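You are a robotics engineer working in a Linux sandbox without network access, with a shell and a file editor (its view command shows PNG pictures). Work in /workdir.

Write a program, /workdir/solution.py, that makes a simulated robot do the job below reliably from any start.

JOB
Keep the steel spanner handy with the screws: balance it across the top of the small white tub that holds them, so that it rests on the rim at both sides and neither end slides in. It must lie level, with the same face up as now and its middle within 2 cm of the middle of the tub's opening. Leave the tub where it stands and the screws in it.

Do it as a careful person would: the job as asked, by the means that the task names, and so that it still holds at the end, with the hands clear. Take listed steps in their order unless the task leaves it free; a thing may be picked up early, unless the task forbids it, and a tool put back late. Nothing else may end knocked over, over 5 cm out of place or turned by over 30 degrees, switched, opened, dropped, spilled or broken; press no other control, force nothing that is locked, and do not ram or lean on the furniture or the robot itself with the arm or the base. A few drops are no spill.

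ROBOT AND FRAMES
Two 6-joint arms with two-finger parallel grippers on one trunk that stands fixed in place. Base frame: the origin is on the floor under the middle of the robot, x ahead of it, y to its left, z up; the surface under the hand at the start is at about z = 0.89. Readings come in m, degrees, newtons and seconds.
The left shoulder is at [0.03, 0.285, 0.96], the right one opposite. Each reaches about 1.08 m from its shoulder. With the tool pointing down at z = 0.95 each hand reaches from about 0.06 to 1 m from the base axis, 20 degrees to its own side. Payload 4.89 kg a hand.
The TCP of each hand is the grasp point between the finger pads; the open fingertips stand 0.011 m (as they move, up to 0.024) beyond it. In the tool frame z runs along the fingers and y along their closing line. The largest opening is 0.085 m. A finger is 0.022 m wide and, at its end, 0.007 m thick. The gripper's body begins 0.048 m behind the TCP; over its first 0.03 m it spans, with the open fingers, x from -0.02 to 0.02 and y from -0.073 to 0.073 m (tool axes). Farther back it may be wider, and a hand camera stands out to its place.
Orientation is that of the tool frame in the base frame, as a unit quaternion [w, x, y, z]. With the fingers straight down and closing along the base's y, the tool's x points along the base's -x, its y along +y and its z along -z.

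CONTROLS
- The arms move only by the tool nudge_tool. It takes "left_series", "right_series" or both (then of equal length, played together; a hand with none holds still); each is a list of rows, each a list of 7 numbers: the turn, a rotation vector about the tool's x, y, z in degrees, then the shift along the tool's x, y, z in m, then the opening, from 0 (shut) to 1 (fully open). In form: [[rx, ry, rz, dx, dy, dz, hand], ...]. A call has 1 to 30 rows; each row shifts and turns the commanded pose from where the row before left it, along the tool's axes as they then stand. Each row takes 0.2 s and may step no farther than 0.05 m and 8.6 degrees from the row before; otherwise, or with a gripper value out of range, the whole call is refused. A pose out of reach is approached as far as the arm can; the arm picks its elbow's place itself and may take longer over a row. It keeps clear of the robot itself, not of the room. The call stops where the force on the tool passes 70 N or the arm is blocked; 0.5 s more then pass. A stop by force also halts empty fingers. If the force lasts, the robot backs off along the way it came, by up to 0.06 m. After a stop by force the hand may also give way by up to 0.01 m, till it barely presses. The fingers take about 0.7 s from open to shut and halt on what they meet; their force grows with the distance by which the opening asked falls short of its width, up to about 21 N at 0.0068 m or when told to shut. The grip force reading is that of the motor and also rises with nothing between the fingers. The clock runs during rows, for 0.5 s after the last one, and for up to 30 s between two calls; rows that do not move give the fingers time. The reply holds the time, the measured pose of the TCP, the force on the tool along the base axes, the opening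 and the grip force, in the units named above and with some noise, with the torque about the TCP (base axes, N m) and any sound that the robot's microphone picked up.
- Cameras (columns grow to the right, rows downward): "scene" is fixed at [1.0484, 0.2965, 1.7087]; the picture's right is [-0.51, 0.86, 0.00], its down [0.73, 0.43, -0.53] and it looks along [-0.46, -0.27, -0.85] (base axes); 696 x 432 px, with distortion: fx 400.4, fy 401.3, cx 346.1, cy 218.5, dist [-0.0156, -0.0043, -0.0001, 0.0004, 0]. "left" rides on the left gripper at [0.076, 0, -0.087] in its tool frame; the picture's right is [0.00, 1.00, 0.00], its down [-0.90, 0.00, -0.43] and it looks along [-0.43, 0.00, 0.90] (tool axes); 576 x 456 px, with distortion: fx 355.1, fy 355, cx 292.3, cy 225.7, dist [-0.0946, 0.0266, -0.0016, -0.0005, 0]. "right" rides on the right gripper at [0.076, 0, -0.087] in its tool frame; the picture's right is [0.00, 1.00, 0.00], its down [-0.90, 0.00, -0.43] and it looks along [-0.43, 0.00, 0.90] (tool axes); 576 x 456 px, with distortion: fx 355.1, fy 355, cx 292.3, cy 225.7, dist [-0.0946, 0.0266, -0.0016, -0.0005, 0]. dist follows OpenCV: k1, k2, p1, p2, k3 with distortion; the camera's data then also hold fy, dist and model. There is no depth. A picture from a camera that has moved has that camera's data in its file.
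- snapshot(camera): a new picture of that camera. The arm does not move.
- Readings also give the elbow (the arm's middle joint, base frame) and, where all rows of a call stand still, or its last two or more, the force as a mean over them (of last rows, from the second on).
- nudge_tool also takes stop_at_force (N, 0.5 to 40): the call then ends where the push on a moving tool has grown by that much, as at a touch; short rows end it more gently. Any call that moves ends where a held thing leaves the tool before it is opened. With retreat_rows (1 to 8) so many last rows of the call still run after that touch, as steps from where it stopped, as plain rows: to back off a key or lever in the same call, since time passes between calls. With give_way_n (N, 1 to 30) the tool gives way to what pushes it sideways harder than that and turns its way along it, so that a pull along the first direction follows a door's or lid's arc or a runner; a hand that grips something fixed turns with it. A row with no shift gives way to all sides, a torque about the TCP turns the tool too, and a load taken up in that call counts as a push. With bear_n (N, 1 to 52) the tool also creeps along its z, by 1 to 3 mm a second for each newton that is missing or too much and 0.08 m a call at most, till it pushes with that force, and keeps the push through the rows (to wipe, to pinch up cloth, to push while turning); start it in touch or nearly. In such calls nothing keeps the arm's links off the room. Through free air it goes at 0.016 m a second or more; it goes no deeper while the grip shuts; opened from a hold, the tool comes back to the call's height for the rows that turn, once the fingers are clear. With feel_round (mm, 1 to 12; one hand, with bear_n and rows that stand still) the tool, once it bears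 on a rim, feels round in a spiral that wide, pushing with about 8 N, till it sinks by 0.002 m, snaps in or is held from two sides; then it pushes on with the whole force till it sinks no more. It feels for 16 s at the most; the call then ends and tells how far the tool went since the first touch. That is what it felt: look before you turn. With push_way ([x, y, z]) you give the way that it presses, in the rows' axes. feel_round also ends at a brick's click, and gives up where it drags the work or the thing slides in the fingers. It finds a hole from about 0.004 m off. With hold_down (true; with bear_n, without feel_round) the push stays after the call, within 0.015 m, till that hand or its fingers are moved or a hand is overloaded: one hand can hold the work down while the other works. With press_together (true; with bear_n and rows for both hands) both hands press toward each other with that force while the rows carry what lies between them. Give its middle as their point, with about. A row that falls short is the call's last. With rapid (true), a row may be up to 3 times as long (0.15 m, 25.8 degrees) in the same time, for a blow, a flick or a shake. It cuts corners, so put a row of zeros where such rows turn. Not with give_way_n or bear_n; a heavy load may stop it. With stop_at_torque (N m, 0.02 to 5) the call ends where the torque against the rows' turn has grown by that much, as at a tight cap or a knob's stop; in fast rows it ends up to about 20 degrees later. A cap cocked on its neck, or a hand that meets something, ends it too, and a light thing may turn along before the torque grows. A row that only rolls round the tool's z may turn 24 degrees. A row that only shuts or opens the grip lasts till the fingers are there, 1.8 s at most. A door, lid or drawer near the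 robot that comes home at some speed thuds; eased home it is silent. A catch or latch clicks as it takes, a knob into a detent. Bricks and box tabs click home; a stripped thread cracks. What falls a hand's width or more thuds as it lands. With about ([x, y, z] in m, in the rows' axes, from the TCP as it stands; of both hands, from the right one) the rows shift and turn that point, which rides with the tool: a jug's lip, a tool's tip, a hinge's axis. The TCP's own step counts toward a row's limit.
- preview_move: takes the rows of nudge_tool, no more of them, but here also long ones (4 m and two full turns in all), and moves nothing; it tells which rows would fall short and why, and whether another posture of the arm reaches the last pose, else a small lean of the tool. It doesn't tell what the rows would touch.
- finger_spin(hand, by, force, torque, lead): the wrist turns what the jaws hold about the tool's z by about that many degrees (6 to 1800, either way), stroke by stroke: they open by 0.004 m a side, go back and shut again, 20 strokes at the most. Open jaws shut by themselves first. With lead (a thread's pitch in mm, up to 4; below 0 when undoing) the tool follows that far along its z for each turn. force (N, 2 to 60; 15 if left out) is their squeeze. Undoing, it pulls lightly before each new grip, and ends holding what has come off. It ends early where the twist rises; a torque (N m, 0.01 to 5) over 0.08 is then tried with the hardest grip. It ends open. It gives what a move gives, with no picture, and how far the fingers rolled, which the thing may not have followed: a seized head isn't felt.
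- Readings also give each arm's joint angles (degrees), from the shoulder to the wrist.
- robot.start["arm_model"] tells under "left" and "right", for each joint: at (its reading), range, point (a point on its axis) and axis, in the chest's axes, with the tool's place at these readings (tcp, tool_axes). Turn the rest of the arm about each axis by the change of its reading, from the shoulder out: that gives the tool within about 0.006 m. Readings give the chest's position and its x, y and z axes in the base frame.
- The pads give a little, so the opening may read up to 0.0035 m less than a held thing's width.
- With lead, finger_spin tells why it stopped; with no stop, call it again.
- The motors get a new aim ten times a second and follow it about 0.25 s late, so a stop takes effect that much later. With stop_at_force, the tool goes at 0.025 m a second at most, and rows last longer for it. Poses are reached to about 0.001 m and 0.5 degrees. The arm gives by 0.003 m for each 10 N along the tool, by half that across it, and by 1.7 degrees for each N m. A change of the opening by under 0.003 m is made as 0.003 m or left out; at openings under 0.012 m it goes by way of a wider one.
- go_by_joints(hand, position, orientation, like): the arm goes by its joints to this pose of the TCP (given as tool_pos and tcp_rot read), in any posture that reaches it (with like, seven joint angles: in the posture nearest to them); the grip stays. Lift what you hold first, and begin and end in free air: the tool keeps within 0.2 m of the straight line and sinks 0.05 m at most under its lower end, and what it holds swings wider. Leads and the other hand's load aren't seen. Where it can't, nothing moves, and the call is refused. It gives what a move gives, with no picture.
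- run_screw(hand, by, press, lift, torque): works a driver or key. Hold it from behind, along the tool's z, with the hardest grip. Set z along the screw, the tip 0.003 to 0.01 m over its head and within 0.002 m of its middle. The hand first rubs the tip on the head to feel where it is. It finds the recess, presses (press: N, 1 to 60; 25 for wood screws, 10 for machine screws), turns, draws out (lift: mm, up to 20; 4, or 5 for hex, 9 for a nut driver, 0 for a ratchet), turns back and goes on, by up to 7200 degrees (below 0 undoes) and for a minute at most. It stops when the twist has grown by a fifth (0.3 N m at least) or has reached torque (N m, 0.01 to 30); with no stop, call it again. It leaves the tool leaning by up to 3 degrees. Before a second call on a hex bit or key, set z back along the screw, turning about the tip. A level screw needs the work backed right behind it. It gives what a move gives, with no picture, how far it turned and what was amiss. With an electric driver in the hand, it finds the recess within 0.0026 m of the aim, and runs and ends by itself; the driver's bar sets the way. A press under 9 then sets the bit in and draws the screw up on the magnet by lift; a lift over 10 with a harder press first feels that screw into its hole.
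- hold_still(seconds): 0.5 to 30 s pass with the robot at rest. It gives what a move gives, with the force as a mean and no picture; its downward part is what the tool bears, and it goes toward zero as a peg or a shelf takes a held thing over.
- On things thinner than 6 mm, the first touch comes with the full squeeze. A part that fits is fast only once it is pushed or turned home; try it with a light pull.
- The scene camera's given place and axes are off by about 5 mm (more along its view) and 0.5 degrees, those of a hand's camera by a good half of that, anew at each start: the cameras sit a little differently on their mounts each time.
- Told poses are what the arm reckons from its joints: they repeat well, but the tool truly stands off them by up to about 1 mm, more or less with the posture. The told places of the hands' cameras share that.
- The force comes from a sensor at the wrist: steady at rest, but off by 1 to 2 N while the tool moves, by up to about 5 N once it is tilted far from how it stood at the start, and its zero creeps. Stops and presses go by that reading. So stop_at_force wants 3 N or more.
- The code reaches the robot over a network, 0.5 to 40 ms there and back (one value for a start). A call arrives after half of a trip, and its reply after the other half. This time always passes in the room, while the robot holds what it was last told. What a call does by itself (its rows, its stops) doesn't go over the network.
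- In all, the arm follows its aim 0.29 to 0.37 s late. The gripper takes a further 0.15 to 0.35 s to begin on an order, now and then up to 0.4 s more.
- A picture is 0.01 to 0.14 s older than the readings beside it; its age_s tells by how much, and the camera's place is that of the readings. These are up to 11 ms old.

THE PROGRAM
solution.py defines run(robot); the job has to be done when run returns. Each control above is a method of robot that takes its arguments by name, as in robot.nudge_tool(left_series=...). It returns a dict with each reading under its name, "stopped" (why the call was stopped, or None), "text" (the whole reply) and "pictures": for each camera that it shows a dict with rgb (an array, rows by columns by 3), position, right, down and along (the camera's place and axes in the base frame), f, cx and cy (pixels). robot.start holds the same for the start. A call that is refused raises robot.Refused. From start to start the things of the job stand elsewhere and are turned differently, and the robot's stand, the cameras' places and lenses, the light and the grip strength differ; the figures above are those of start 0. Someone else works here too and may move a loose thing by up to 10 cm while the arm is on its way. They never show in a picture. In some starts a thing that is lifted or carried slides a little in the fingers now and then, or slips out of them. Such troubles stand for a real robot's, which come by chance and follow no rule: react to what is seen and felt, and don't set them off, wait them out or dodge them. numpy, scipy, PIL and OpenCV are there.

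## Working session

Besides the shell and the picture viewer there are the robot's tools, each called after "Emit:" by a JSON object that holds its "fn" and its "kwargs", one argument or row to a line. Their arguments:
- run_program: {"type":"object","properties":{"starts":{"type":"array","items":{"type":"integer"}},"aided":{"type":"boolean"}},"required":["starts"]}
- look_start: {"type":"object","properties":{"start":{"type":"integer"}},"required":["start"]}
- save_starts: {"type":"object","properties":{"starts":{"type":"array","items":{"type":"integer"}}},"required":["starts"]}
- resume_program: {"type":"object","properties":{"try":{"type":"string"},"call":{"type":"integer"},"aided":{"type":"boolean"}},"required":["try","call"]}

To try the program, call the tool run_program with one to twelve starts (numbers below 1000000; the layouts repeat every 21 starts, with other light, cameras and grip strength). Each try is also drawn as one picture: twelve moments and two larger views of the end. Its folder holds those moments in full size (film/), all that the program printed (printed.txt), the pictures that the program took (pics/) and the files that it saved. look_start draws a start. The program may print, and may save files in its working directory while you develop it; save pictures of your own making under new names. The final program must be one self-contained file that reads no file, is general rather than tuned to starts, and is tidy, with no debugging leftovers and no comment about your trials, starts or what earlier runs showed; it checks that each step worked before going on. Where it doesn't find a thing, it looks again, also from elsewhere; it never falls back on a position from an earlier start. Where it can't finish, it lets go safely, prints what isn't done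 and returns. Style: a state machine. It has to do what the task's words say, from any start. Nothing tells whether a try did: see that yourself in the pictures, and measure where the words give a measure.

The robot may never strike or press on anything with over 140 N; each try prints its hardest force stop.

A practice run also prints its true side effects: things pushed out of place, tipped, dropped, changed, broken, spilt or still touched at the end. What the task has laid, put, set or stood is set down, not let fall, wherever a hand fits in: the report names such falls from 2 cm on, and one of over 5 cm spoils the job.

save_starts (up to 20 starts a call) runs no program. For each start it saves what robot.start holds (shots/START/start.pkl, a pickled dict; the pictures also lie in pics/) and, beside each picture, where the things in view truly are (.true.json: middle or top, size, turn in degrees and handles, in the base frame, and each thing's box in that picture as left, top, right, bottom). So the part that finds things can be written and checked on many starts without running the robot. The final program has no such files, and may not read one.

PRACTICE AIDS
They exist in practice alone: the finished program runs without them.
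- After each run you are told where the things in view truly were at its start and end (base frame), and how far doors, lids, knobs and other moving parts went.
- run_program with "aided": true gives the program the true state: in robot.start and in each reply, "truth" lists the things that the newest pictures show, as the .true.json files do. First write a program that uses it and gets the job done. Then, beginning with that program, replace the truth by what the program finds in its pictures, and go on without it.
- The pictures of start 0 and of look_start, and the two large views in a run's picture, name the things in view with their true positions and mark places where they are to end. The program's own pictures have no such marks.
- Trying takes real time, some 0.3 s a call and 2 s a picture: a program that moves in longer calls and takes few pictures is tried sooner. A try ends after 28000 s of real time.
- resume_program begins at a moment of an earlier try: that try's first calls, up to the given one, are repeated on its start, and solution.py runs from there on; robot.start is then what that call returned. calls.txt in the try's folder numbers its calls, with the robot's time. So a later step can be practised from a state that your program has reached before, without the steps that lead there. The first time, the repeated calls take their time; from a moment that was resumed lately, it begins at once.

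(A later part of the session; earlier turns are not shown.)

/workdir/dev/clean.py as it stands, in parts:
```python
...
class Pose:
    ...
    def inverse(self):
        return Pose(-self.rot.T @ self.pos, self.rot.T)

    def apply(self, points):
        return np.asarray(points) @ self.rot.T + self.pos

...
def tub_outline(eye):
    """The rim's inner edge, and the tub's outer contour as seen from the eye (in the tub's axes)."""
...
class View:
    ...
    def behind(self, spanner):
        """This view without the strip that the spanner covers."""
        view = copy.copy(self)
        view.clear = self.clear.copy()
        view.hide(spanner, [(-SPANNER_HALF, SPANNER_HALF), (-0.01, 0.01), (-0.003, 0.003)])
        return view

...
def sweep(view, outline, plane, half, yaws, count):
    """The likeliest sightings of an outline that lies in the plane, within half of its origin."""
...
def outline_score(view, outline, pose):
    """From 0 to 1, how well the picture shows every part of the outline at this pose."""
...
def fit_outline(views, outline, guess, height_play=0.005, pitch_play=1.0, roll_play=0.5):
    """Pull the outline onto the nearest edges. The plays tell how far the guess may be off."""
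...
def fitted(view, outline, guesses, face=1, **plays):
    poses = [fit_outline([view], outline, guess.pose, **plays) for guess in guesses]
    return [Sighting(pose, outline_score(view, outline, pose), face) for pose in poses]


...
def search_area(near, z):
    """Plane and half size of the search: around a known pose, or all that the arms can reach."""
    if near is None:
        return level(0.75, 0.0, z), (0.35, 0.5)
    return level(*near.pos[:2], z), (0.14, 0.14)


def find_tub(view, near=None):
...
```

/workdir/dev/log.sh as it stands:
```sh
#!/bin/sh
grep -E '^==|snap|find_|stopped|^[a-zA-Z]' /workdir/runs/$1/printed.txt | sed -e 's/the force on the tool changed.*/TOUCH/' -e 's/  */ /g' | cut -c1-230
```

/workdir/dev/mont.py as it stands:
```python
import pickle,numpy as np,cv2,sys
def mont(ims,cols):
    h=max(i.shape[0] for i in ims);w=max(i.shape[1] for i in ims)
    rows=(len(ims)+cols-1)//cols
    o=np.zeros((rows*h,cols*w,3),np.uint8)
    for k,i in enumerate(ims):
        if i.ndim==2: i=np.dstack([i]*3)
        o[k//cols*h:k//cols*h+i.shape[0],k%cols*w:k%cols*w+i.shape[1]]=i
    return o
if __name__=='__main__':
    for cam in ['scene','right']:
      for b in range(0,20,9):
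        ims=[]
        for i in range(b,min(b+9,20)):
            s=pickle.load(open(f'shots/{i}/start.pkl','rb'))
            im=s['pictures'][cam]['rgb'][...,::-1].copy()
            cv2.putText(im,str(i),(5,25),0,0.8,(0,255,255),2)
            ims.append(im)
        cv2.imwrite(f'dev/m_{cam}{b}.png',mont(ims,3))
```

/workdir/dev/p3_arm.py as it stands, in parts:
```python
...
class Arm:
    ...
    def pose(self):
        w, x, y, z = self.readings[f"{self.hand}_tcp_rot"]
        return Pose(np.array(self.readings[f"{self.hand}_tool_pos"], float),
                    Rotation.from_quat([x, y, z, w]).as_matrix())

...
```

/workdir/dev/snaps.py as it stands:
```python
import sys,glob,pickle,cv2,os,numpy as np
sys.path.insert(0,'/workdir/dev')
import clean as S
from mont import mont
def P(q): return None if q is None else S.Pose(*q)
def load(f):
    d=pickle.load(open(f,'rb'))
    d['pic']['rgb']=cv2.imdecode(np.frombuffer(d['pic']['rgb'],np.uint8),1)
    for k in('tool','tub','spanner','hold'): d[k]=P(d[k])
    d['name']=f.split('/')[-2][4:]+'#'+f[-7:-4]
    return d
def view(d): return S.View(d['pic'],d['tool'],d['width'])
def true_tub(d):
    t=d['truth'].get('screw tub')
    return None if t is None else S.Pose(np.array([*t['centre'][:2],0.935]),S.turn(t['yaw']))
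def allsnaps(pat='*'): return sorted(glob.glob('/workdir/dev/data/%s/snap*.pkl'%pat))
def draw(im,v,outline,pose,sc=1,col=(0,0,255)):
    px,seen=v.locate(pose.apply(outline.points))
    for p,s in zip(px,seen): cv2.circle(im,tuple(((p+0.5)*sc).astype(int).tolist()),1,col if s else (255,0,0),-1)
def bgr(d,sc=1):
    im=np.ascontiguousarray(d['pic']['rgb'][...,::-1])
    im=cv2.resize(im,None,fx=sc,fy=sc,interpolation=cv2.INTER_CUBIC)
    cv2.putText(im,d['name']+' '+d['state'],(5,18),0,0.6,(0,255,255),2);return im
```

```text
truly, at the start (base frame, m): spanner middle [0.797, -0.046, 0.894], turned 90.0 degrees; screw tub middle [0.818, 0.139, 0.912], turned 67.0 degrees; thumbscrew middle [0.801, 0.1, 0.902], turned 70.0 degrees; thumbscrew middle [0.857, 0.168, 0.902], turned 68.0 degrees; thumbscrew middle [0.849, 0.142, 0.902], turned 67.0 degrees; thumbscrew middle [0.837, 0.115, 0.902], turned 65.0 degrees; thumbscrew middle [0.826, 0.092, 0.902], turned 65.0 degrees; laptop middle [0.87, 0.45, 0.899], turned -93.0 degrees; first pine bench laptop power button middle [0.956, 0.27, 0.909], slid to -0.0 (shut 0.0, open 0.002)
truly, at the end (base frame, m): spanner middle [0.818, 0.138, 0.937], turned 157.0 degrees; screw tub middle [0.818, 0.139, 0.912], turned 67.0 degrees
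truly, parts that move: first pine bench laptop power button slides from 0 (shut) to 2 (open) mm: -0 at the start, -0 to -0 on the way, -0 at the end; first pine bench laptop lid turns from 0 (shut) to 130 (open) degrees: 108 at the start, 108 to 108 on the way, 108 at the end
w 0.0314 0.1 elb 31.7 j7 -66.8 
    #14 l 3 t 23.4 [0.7961, -0.0473, 0.9137] F [0.6, -0.3, 1.5] w 0.0137 24.6 elb 31.7 j7 -66.8 
    #15 l 2 t 24.5 [0.7961, -0.0473, 0.9137] F [1.1, -0.4, 0.9] w 0.0137 25.0 elb 31.7 j7 -66.9 
    #16 snap left [([0.795, -0.046, 0.894], 90.0, 1), ([0.818, 0.139, 0.912], 67.0, 0)]
     find_spanner_at [0.7948 -0.0477 0.8914] y89.6 p1.4 r-0.0 s=0.85 face 1
== lift left   hold [-0.0004 -0.0013 0.0223] y0.0 p-1.4 r-0.1 
    #17 l 5 t 26.5 [0.7965, -0.0479, 0.9731] F [0.0, -0.5, -0.6] w 0.0137 24.9 elb 20.9 j7 -66.8 
== carry left   hold [-0.0004 -0.0013 0.0223] y0.0 p-1.4 r-0.1 
    #18 l 10 t 29.1 [0.8241, 0.136, 0.9716] F [-0.4, -0.7, -0.9] w 0.0133 25.1 elb 44.9 j7 -11.7 
== align left   hold [-0.0004 -0.0013 0.0223] y0.0 p-1.4 r-0.1 
    #19 l 2 t 30.2 [0.8241, 0.1359, 0.9717] F [-0.3, -0.9, -0.9] w 0.0133 25.3 elb 44.9 j7 -11.7 
    #20 snap left [([0.821, 0.137, 0.949], 158.0, 1), ([0.818, 0.139, 0.912], 67.0, 0)]
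     find_spanner_at [0.8221 0.1358 0.9491] y157.9 p-0.6 r-0.0 s=0.83 face 1
     find_tub [0.8192 0.1361 0.9344] y67.6 p0.0 r0.2 s=0.66 face 1
== lower left   hold [0.0012 -0.0009 0.0226] y-0.7 p-0.8 r-0.1 lay [0.8210 0.1363 0.9590] y156.9 p-0.8 r0.1
    #21 l 3 t 31.8 [0.8216, 0.1364, 0.9663] F [-0.1, -0.7, 0.0] w 0.0133 24.3 elb 47.3 j7 -12.3 
    #22 l 15 t 34.4 [0.8215, 0.1364, 0.9607] F [0.8, 0.4, 1.6] w 0.0133 25.0 elb 48.1 j7 -12.3 stopped in row 10 (left hand): the force on the tool changed by as much as was asked; the commanded pose now l
== release left   hold [0.0012 -0.0009 0.0226] y-0.7 p-0.8 r-0.1 
    #23 l 3 t 36.2 [0.8215, 0.1364, 0.9607] F [0.7, 0.2, 0.9] w 0.0318 0.0 elb 48.1 j7 -12.3 
    #24 l 1 t 37.0 [0.8214, 0.1367, 0.9721] F [0.1, -0.7, 0.5] w 0.0318 0.1 elb 46.7 j7 -12.3 
== inspect left    
    #25 l 1 t 37.9 [0.8214, 0.1366, 0.9842] F [0.7, -0.1, 0.4] w 0.0318 0.1 elb 45.2 j7 -12.3 
    #26 l 2 t 39.6 [0.8087, 0.1416, 1.0468] F [0.2, -0.6, 0.8] w 0.0851 0.1 elb 42.0 j7 -12.6 
    #27 l 2 t 40.6 [0.8087, 0.1416, 1.0468] F [0.4, -0.5, 0.9] w 0.0851 0.1 elb 42.0 j7 -12.6 
    #28 snap left [([0.818, 0.138, 0.937], 157.0, 1), ([0.818, 0.139, 0.912], 67.0, 0)]
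     find_tub [0.8190 0.1359 0.9343] y67.6 p0.0 r0.1 s=0.85 face 1
     find_spanner [0.8189 0.1356 0.9361] y157.0 p-0.1 r0.0 s=0.77 face 1
== judge left    
== leave left    
    #29 l 14 t 44.6 [0.4186, 0.4194, 1.1491] F [0.4, -0.2, 1.0] w 0.0851 0.1 elb 106.4 j7 -21.8 
Done: the spanner lies across the tub, 0 mm from its middle.

start 53: the program ran to its end; ended at 60 s after 41 calls; force stops 0; side effects: none; picture: runs/007_start53/film.png
truly, at the start (base frame, m): spanner middle [0.729, -0.018, 0.894], turned 90.0 degrees; screw tub middle [0.916, 0.137, 0.912], turned -178.0 degrees; thumbscrew middle [0.873, 0.161, 0.902], turned -178.0 degrees; thumbscrew middle [0.9, 0.164, 0.902], turned -178.0 degrees
truly, at the end (base frame, m): spanner middle [0.915, 0.137, 0.937], turned 93.0 degrees; screw tub middle [0.916, 0.137, 0.912], turned -178.0 degrees
truly, parts that move: first pine bench laptop power button slides from 0 (shut) to 2 (open) mm: -0 at the start, -0 to -0 on the way, -0 at the end; first pine bench laptop lid turns from 0 (shut) to 130 (open) degrees: 108 at the start, 108 to 108 on the way, 108 at the end
 -0.3] w 0.0321 0.0 elb 52.8 j7 -62.2 
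    #26 l 3 t 37.2 [0.6957, -0.0902, 0.9152] F [-0.3, 0.1, 0.1] w 0.0136 28.2 elb 52.8 j7 -62.2 
    #27 l 2 t 38.3 [0.6958, -0.0903, 0.9152] F [-0.2, 0.0, -0.1] w 0.0136 29.0 elb 52.8 j7 -62.2 
    #28 snap left [([0.695, -0.089, 0.894], 90.0, 1), ([0.916, 0.137, 0.912], -178.0, 0)]
     find_spanner_at [0.6955 -0.0891 0.8952] y88.4 p1.8 r-0.1 s=0.84 face 1
== lift left   hold [0.0012 -0.0002 0.0200] y0.1 p-1.6 r0.5 
    #29 l 5 t 40.3 [0.6958, -0.0897, 0.9719] F [-0.2, 0.2, -0.7] w 0.0136 29.3 elb 47.2 j7 -62.2 
== carry left   hold [0.0012 -0.0002 0.0200] y0.1 p-1.6 r0.5 
    #30 l 16 t 44.1 [0.9134, 0.1356, 0.9678] F [-0.1, 0.1, -1.0] w 0.0136 28.5 elb 17.5 j7 -77.2 
== align left   hold [0.0012 -0.0002 0.0200] y0.1 p-1.6 r0.5 
    #31 l 2 t 45.2 [0.9133, 0.1354, 0.9679] F [-0.1, -0.2, -1.1] w 0.0136 29.0 elb 17.6 j7 -77.2 
    #32 snap left [([0.914, 0.138, 0.947], 93.0, 6), ([0.916, 0.137, 0.912], -178.0, 0)]
     find_spanner_at [0.9144 0.1364 0.9499] y92.3 p-0.6 r-5.8 s=0.78 face 1
     find_tub [0.9144 0.1357 0.9381] y1.9 p-0.0 r0.1 s=0.69 face 1
== lower left   hold [0.0005 -0.0006 0.0181] y-0.0 p-0.9 r0.5 lay [0.9133 0.1349 0.9581] y91.9 p-0.9 r5.5
    #33 l 3 t 46.9 [0.9137, 0.1353, 0.964] F [0.0, -0.2, -0.6] w 0.0136 28.4 elb 18.8 j7 -77.8 
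    #34 l 15 t 49.2 [0.9136, 0.1354, 0.9589] F [0.3, 0.2, 0.1] w 0.0136 28.7 elb 20.0 j7 -77.8 stopped in row 9 (left hand): the force on the tool changed by as much as was asked; the commanded pose now li
== release left   hold [0.0005 -0.0006 0.0181] y-0.0 p-0.9 r0.5 
    #35 l 3 t 51.1 [0.9136, 0.1354, 0.9588] F [0.2, 0.0, 0.1] w 0.0316 0.0 elb 20.0 j7 -77.8 
    #36 l 1 t 51.9 [0.9135, 0.1351, 0.9705] F [-0.3, 0.1, -0.4] w 0.0316 0.1 elb 17.1 j7 -77.8 
== inspect left    
    #37 l 1 t 52.8 [0.9116, 0.1358, 0.9847] F [0.1, 0.0, -0.5] w 0.0316 0.0 elb 22.8 j7 -77.8 
    #38 l 2 t 54.5 [0.8986, 0.1519, 1.0482] F [0.3, 0.0, -0.5] w 0.0853 0.1 elb 23.6 j7 -79.1 
    #39 l 2 t 55.5 [0.8986, 0.1518, 1.0482] F [0.5, -0.3, -0.5] w 0.0853 0.1 elb 23.6 j7 -79.1 
    #40 snap left [([0.915, 0.137, 0.937], 93.0, 1), ([0.916, 0.137, 0.912], -178.0, 0)]
     find_tub [0.9141 0.1360 0.9380] y1.9 p0.0 r0.1 s=0.87 face 1
     find_spanner [0.9144 0.1358 0.9400] y91.8 p-0.1 r0.0 s=0.72 face 1
== judge left    
== leave left    
    #41 l 16 t 60.0 [0.4178, 0.4182, 1.149] F [0.2, 0.1, -0.2] w 0.0853 0.1 elb 106.7 j7 -21.4 
Done: the spanner lies across the tub, 0 mm from its middle.
```

```bash
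cd /workdir; for d in runs/007_*; do n=$(basename $d); mkdir -p dev/data/$n; cp $d/snap*.pkl $d/printed.txt dev/data/$n/; done; for s in 46 50 51; do echo "######## $s"; dev/log.sh 007_start$s | grep -v -E 'find_tub None|TOUCH|^== (judge|plan|release|regroup|descend|grasp|lift|lower|leave)' | sed -E 's/, \(\[[^)]*\)\]$//' | cut -c1-130; done; grep -h "left the tool" runs/007_*/printed.txt | grep -v '#' | cut -c1-40
```

```text
######## 46
== survey left 
 #1 snap scene [([0.754, -0.131, 0.894], 90.0, 1)
 find_tub [0.8444 0.1709 0.9355] y44.8 p0.0 r0.0 s=0.78 face 1
 find_spanner [0.7480 -0.1412 0.8935] y89.6 p0.1 r-0.0 s=0.81 face 1
== approach left Grip(facing=0, lean=4, shift=0) 
 #5 snap left [([0.754, -0.131, 0.894], 90.0, 1)
 find_spanner [0.7497 -0.1316 0.8919] y89.8 p0.3 r-0.0 s=0.84 face 1
 #10 snap left [([0.832, -0.147, 0.894], 90.0, 1)
 find_spanner_at None
== inspect left 
 #14 snap left [([0.832, -0.147, 0.894], 90.0, 1)
 find_spanner [0.8288 -0.1457 0.8921] y91.3 p0.1 r0.0 s=0.68 face 1
== approach right Grip(facing=0, lean=0, shift=0) relay 
 #19 snap right [([0.832, -0.147, 0.894], 90.0, 1)
 find_spanner [0.8312 -0.1468 0.8915] y88.0 p-0.2 r0.0 s=0.78 face 1
 #24 snap right [([0.832, -0.147, 0.894], 90.0, 1)
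 find_spanner_at [0.8301 -0.1468 0.8898] y89.2 p1.1 r0.0 s=0.86 face 1
 #30 snap right [([0.83, -0.147, 0.894], 90.0, 1)
 find_spanner_at [0.8284 -0.1472 0.8894] y89.2 p1.3 r-0.0 s=0.84 face 1
== set_aside right relay hold [-0.0011 -0.0015 0.0238] y-0.3 p-1.2 r-0.3 
== inspect right relay 
 #40 snap right [([0.751, -0.087, 0.894], 90.0, 1)
 find_spanner [0.7503 -0.0867 0.8915] y87.9 p-0.2 r0.0 s=0.76 face 1
== approach left Grip(facing=0, lean=0, shift=0) 
 #45 snap left [([0.751, -0.087, 0.894], 90.0, 1)
 find_spanner [0.7463 -0.0865 0.8922] y89.5 p0.2 r-0.0 s=0.87 face 1
 #50 snap left [([0.751, -0.087, 0.894], 90.0, 1)
 find_spanner_at [0.7465 -0.0869 0.8910] y89.5 p1.0 r-0.1 s=0.87 face 1
 #56 snap left [([0.746, -0.087, 0.894], 90.0, 1)
 find_spanner_at [0.7420 -0.0867 0.8859] y89.7 p5.5 r-0.0 s=0.76 face 1
 #57 l 7 t 89.3 [0.7464, -0.0857, 0.9875] F [-0.2, -0.4, -0.2] w 0.0 24.9 elb 31.0 j7 -63.0 stopped in row 7 (left hand): the held
lift: stopped in row 7 (left hand): the held thing left the tool; the commanded pose is now the measured one
== inspect left 
 #63 snap left [([0.747, -0.086, 0.894], 90.0, 1)
 find_spanner [0.7421 -0.0860 0.8918] y90.4 p-0.0 r-0.0 s=0.83 face 1
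== approach left Grip(facing=0, lean=0, shift=0) 
 #66 snap left [([0.747, -0.086, 0.894], 90.0, 1)
 find_spanner [0.7425 -0.0859 0.8919] y90.4 p0.3 r-0.0 s=0.87 face 1
 #71 snap left [([0.747, -0.086, 0.894], 90.0, 1)
 find_spanner_at [0.7426 -0.0858 0.8910] y90.3 p1.1 r-0.1 s=0.87 face 1
 #77 snap left [([0.742, -0.086, 0.894], 91.0, 1)
 find_spanner_at [0.7379 -0.0859 0.8869] y90.6 p4.4 r-0.0 s=0.76 face 1
== carry left hold [-0.0009 -0.0043 0.0282] y-0.2 p-4.6 r0.0 
== align left hold [-0.0009 -0.0043 0.0282] y-0.2 p-4.6 r0.0 
 #81 snap left [([0.846, 0.175, 0.953], 135.0, 3)
 find_spanner_at [0.8426 0.1723 0.9512] y134.5 p-2.8 r0.0 s=0.82 face 1
 find_tub [0.8447 0.1759 0.9328] y45.2 p0.0 r0.0 s=0.67 face 1
== inspect left 
 #89 snap left [([0.849, 0.179, 0.937], 135.0, 1)
 find_tub [0.8445 0.1751 0.9334] y45.3 p0.0 r0.0 s=0.85 face 1
 find_spanner [0.8454 0.1754 0.9355] y135.2 p-0.3 r0.1 s=0.79 face 1
Done: the spanner lies across the tub, 1 mm from its middle.
######## 50
== survey left 
 #1 snap scene [([0.616, -0.092, 0.894], 90.0, 1)
 find_tub [0.6576 0.1824 0.9360] y45.8 p-0.0 r-0.0 s=0.88 face 1
 find_spanner [0.6115 -0.0885 0.8937] y89.3 p-0.1 r-0.0 s=0.82 face 1
== approach left Grip(facing=0, lean=0, shift=0) 
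 #5 snap left [([0.616, -0.092, 0.894], 90.0, 1)
 find_spanner [0.6168 -0.0873 0.8922] y89.4 p0.1 r-0.0 s=0.89 face 1
 #10 snap left [([0.616, -0.092, 0.894], 90.0, 1)
 find_spanner_at [0.6167 -0.0874 0.8928] y89.4 p0.1 r-0.0 s=0.91 face 1
 #16 snap left [([0.616, -0.092, 0.894], 90.0, 1)
 find_spanner_at [0.6169 -0.0875 0.8932] y89.3 p0.0 r0.1 s=0.88 face 1
== carry left hold [0.0000 0.0000 0.0211] y0.0 p-0.0 r0.1 
 #18 l 14 t 28.8 [0.6376, 0.0523, 0.9717] F [0.0, -0.6, 0.1] w 0.0 26.8 elb 80.4 j7 -45.3 stopped in row 8 (left hand): the held t
carry: stopped in row 8 (left hand): the held thing left the tool; the commanded pose is now the measured one
== inspect left 
 #24 snap left [([0.631, 0.005, 0.894], 106.0, 1)
 find_tub [0.6629 0.1829 0.9342] y45.7 p0.0 r0.0 s=0.66 face 1
 find_spanner [0.6298 0.0102 0.8927] y105.3 p-0.0 r0.0 s=0.85 face 1
== approach left Grip(facing=0, lean=0, shift=0) 
 #27 snap left [([0.631, 0.005, 0.894], 106.0, 1)
 find_spanner [0.6307 0.0102 0.8921] y105.4 p-0.0 r-0.0 s=0.87 face 1
 #32 snap left [([0.631, 0.005, 0.894], 106.0, 1)
 find_spanner_at [0.6310 0.0097 0.8920] y105.3 p0.4 r-0.0 s=0.88 face 1
 #38 snap left [([0.631, 0.005, 0.894], 106.0, 1)
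 find_spanner_at [0.6311 0.0097 0.8924] y105.2 p0.3 r-0.0 s=0.86 face 1
== carry left hold [0.0002 0.0001 0.0219] y0.1 p-0.3 r-0.1 
== align left hold [0.0002 0.0001 0.0219] y0.1 p-0.3 r-0.1 
 #42 snap left [([0.666, 0.179, 0.949], 136.0, 0)
 find_spanner_at [0.6629 0.1824 0.9484] y135.5 p-0.4 r-0.1 s=0.84 face 1
 find_tub [0.6618 0.1818 0.9337] y45.8 p0.0 r0.3 s=0.67 face 1
== inspect left 
 #50 snap left [([0.664, 0.178, 0.937], 136.0, 1)
 find_tub [0.6613 0.1820 0.9335] y45.8 p0.0 r0.1 s=0.86 face 1
 find_spanner [0.6611 0.1822 0.9355] y135.8 p-0.3 r0.1 s=0.79 face 1
Done: the spanner lies across the tub, 0 mm from its middle.
######## 51
== survey left 
 #1 snap scene [([0.773, -0.136, 0.894], 90.0, 1)
 find_tub [0.8354 0.1446 0.9351] y100.4 p-0.0 r-0.0 s=0.90 face 1
 find_spanner [0.7668 -0.1259 0.8930] y89.5 p-0.1 r-0.0 s=0.85 face 1
== approach left Grip(facing=0, lean=8, shift=0) 
 #5 snap left [([0.773, -0.136, 0.894], 90.0, 1)
 find_spanner [0.7740 -0.1390 0.8881] y89.1 p-0.2 r0.0 s=0.85 face 1
== approach left Grip(facing=0, lean=12, shift=0) 
 #8 snap left [([0.773, -0.136, 0.894], 90.0, 1)
 find_spanner [0.7740 -0.1381 0.8893] y89.2 p-0.2 r0.0 s=0.87 face 1
 #13 snap left [([0.773, -0.136, 0.894], 90.0, 1)
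 find_spanner_at [0.7739 -0.1391 0.8873] y89.0 p0.6 r0.0 s=0.87 face 1
 #19 snap left [([0.773, -0.136, 0.894], 90.0, 1)
 find_spanner_at [0.7741 -0.1400 0.8860] y88.9 p1.6 r0.0 s=0.80 face 1
== carry left hold [0.0004 0.0002 0.0306] y-0.1 p10.5 r-0.0 
 #21 l 15 t 31.2 [0.7932, -0.0406, 0.9809] F [-0.1, 0.0, 1.1] w 0.0 36.0 elb 45.6 j7 -35.2 stopped in row 6 (left hand): the held 
carry: stopped in row 6 (left hand): the held thing left the tool; the commanded pose is now the measured one
== inspect left 
 #27 snap left [([0.784, -0.082, 0.894], 107.0, 1)
 find_spanner [0.7852 -0.0832 0.8893] y106.9 p-0.2 r0.0 s=0.82 face 1
== approach left Grip(facing=0, lean=4, shift=0) 
 #30 snap left [([0.784, -0.082, 0.894], 107.0, 1)
 find_spanner [0.7854 -0.0838 0.8887] y106.7 p-0.4 r0.0 s=0.87 face 1
 #35 snap left [([0.784, -0.082, 0.894], 107.0, 1)
 find_spanner_at [0.7854 -0.0843 0.8875] y106.7 p0.4 r-0.0 s=0.88 face 1
 #41 snap left [([0.784, -0.082, 0.894], 107.0, 1)
 find_spanner_at [0.7853 -0.0845 0.8878] y106.6 p0.4 r-0.0 s=0.86 face 1
== carry left hold [-0.0001 0.0003 0.0270] y-0.3 p3.6 r-0.1 
 #43 l 12 t 61.4 [0.8347, 0.1441, 0.9762] F [-0.2, -0.2, 0.6] w 0.0 33.7 elb 49.2 j7 20.5 stopped in row 12 (left hand): the held 
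carry: stopped in row 12 (left hand): the held thing left the tool; the commanded pose is now the measured one
== inspect left 
 #49 snap left [([0.83, 0.153, 0.937], -169.0, 2)
 find_tub [0.8438 0.1330 0.9292] y100.1 p0.0 r0.1 s=0.82 face 1
 find_spanner [0.8309 0.1531 0.9305] y-169.8 p-0.1 r0.0 s=0.73 face 1
== approach left Grip(facing=0, lean=0, shift=0) 
 #52 snap left [([0.83, 0.153, 0.937], -169.0, 2)
 find_tub [0.8438 0.1336 0.9290] y100.0 p0.0 r0.1 s=0.79 face 1
 find_spanner [0.8308 0.1535 0.9309] y-169.8 p0.1 r0.0 s=0.74 face 1
 #57 snap left [([0.83, 0.153, 0.937], -169.0, 2)
 find_spanner_at [0.8308 0.1537 0.9302] y-170.0 p0.5 r0.0 s=0.80 face 1
 #62 snap left [([0.83, 0.153, 0.937], -169.0, 2)
 find_spanner_at [0.8311 0.1535 0.9301] y-170.1 p0.2 r-0.0 s=0.77 face 1
== carry left hold [-0.0003 -0.0004 0.0170] y-0.1 p0.4 r0.2 
== align left hold [-0.0003 -0.0004 0.0170] y-0.1 p0.4 r0.2 
 #66 snap left [([0.843, 0.133, 0.95], -169.0, 2)
 find_spanner_at [0.8437 0.1335 0.9435] y-170.1 p-0.0 r-0.0 s=0.77 face 1
 #67 snap scene [([0.843, 0.133, 0.95], -169.0, 2)
== set_aside left hold [-0.0006 -0.0002 0.0165] y-0.1 p0.7 r0.2 
 #71 l 21 t 93.2 [0.8028, -0.0061, 0.9226] F [-0.2, 0.1, 1.0] w 0.0 36.2 elb 38.9 j7 30.8 stopped in row 1 (left hand): the held t
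== inspect left 
 #77 snap left [([0.802, -0.006, 0.894], -169.0, 1)
 find_tub [0.8427 0.1332 0.9295] y100.0 p0.0 r0.1 s=0.65 face 1
 find_spanner [0.8017 -0.0056 0.8886] y-169.7 p-0.2 r-0.0 s=0.83 face 1
== approach left Grip(facing=0, lean=0, shift=0) 
 #80 snap left [([0.802, -0.006, 0.894], -169.0, 1)
 find_tub [0.8425 0.1331 0.9298] y99.9 p-0.0 r0.1 s=0.61 face 1
 find_spanner [0.8016 -0.0057 0.8887] y-169.7 p-0.3 r-0.0 s=0.83 face 1
 #85 snap left [([0.802, -0.006, 0.894], -169.0, 1)
 find_spanner_at [0.8024 -0.0052 0.8874] y-169.8 p0.6 r-0.0 s=0.86 face 1
 #91 snap left [([0.802, -0.006, 0.894], -169.0, 1)
 find_spanner_at [0.8021 -0.0055 0.8875] y-169.9 p0.5 r0.0 s=0.86 face 1
== carry left hold [0.0002 -0.0003 0.0268] y-0.2 p-0.5 r0.1 
== align left hold [0.0002 -0.0003 0.0268] y-0.2 p-0.5 r0.1 
 #95 snap left [([0.843, 0.132, 0.95], -170.0, 1)
 find_spanner_at [0.8434 0.1329 0.9438] y-170.5 p0.2 r-0.3 s=0.80 face 1
 find_tub [0.8435 0.1337 0.9282] y100.0 p0.0 r0.1 s=0.68 face 1
== inspect left 
 #103 snap left [([0.843, 0.133, 0.937], -169.0, 1)
 find_tub [0.8438 0.1333 0.9286] y100.0 p0.0 r0.1 s=0.82 face 1
 find_spanner [0.8441 0.1332 0.9309] y-169.9 p-0.0 r0.0 s=0.75 face 1
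Done: the spanner lies across the tub, 0 mm from its middle.
lift: stopped in row 7 (left hand): the 
carry: stopped in row 4 (right hand): th
carry: stopped in row 8 (left hand): the
carry: stopped in row 6 (left hand): the
carry: stopped in row 12 (left hand): th
```

```bash
cd /workdir/dev; cat > t5.py <<'EOF'
from snaps import *
ims=[]
for f in sys.argv[1:]:
    d=load('/workdir/dev/data/'+f+'.pkl');v=view(d)
    if d['hold'] is not None and d['tool'] is not None: v=v.behind(d['tool']@d['hold'])
    tt=true_tub(d) or d['tub']
    o=S.tub_outline(tt.inverse().apply(v.eye))
    t=S.fit_outline([v],o,d['tub'],pitch_play=.3,roll_play=.3)
    print(f,t.pos,S.outline_score(v,o,t),S.find_tub(v,d['tub']))
    for g in S.sweep(v,S.RIM,*S.search_area(d['tub'],.935),range(0,180,3),8):
        s=S.fitted(v,S.tub_outline(g.pose.inverse().apply(v.eye)),[g],pitch_play=.3,roll_play=.3)[0];print('  ',g.pose.pos,g.pose.yaw,round(g.score,2),s.pose.pos,round(s.score,2))
    im=bgr(d,1.4);draw(im,v,o,t,1.4);ims.append(im)
cv2.imwrite('/workdir/dev/r.png',mont(ims,2))
EOF
python t5.py 007_start51/snap066 007_start51/snap067
```

```text
007_start51/snap066 [0.84370521 0.13371424 0.92828758] 0.6763958251876631 None
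   [0.85576039 0.12559288 0.935     ] 12.0 0.33 [0.85786703 0.12637673 0.93816463] 0.43
   [0.85176039 0.14559288 0.935     ] 9.0 0.32 [0.85472834 0.1464395  0.93644329] 0.42
   [0.83776039 0.13759288 0.935     ] 102.0 0.3 [0.84038104 0.13875776 0.93847964] 0.39
   [0.83576039 0.14759288 0.935     ] 96.00000000000001 0.3 [0.83845239 0.15065333 0.93412244] 0.3
   [0.84776039 0.16159288 0.935     ] 3.0000000000000004 0.27 [0.84929764 0.15939792 0.93672454] 0.24
   [0.81776039 0.25359288 0.935     ] 99.0 0.26 [0.82074855 0.25785486 0.93007285] 0.17
   [0.87976039 0.01559288 0.935     ] 102.0 0.26 [0.88389729 0.0108832  0.92813127] 0.2
   [0.88976039 0.03159288 0.935     ] 9.0 0.26 [0.89705417 0.02768274 0.92690052] 0.21
007_start51/snap067 [0.84452616 0.1357721  0.92902821] 0.1136393834371439 None
   [0.83576039 0.14359288 0.935     ] 102.0 0.39 [0.83537285 0.14480666 0.93528107] 0.47
   [0.81776039 0.15759288 0.935     ] 9.0 0.29 [0.81789079 0.15684334 0.9350395 ] 0.32
   [0.83376039 0.15359288 0.935     ] 102.0 0.28 [0.83353708 0.15439075 0.93489136] 0.06
   [0.84776039 0.17359288 0.935     ] 15.000000000000002 0.27 [0.84814062 0.17495564 0.93539906] 0.15
   [0.82776039 0.20159288 0.935     ] 96.00000000000001 0.26 [0.82714118 0.19985498 0.93549196] 0.24
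   [0.82576039 0.20959288 0.935     ] 96.00000000000001 0.26 [0.82417233 0.20874337 0.93497292] 0.21
   [0.84576039 0.16159288 0.935     ] 9.0 0.25 [0.84660361 0.16202731 0.93469178] 0.27
   [0.83976039 0.11759288 0.935     ] 45.00000000000001 0.24 [0.83968703 0.11856891 0.93503269] 0.21
```

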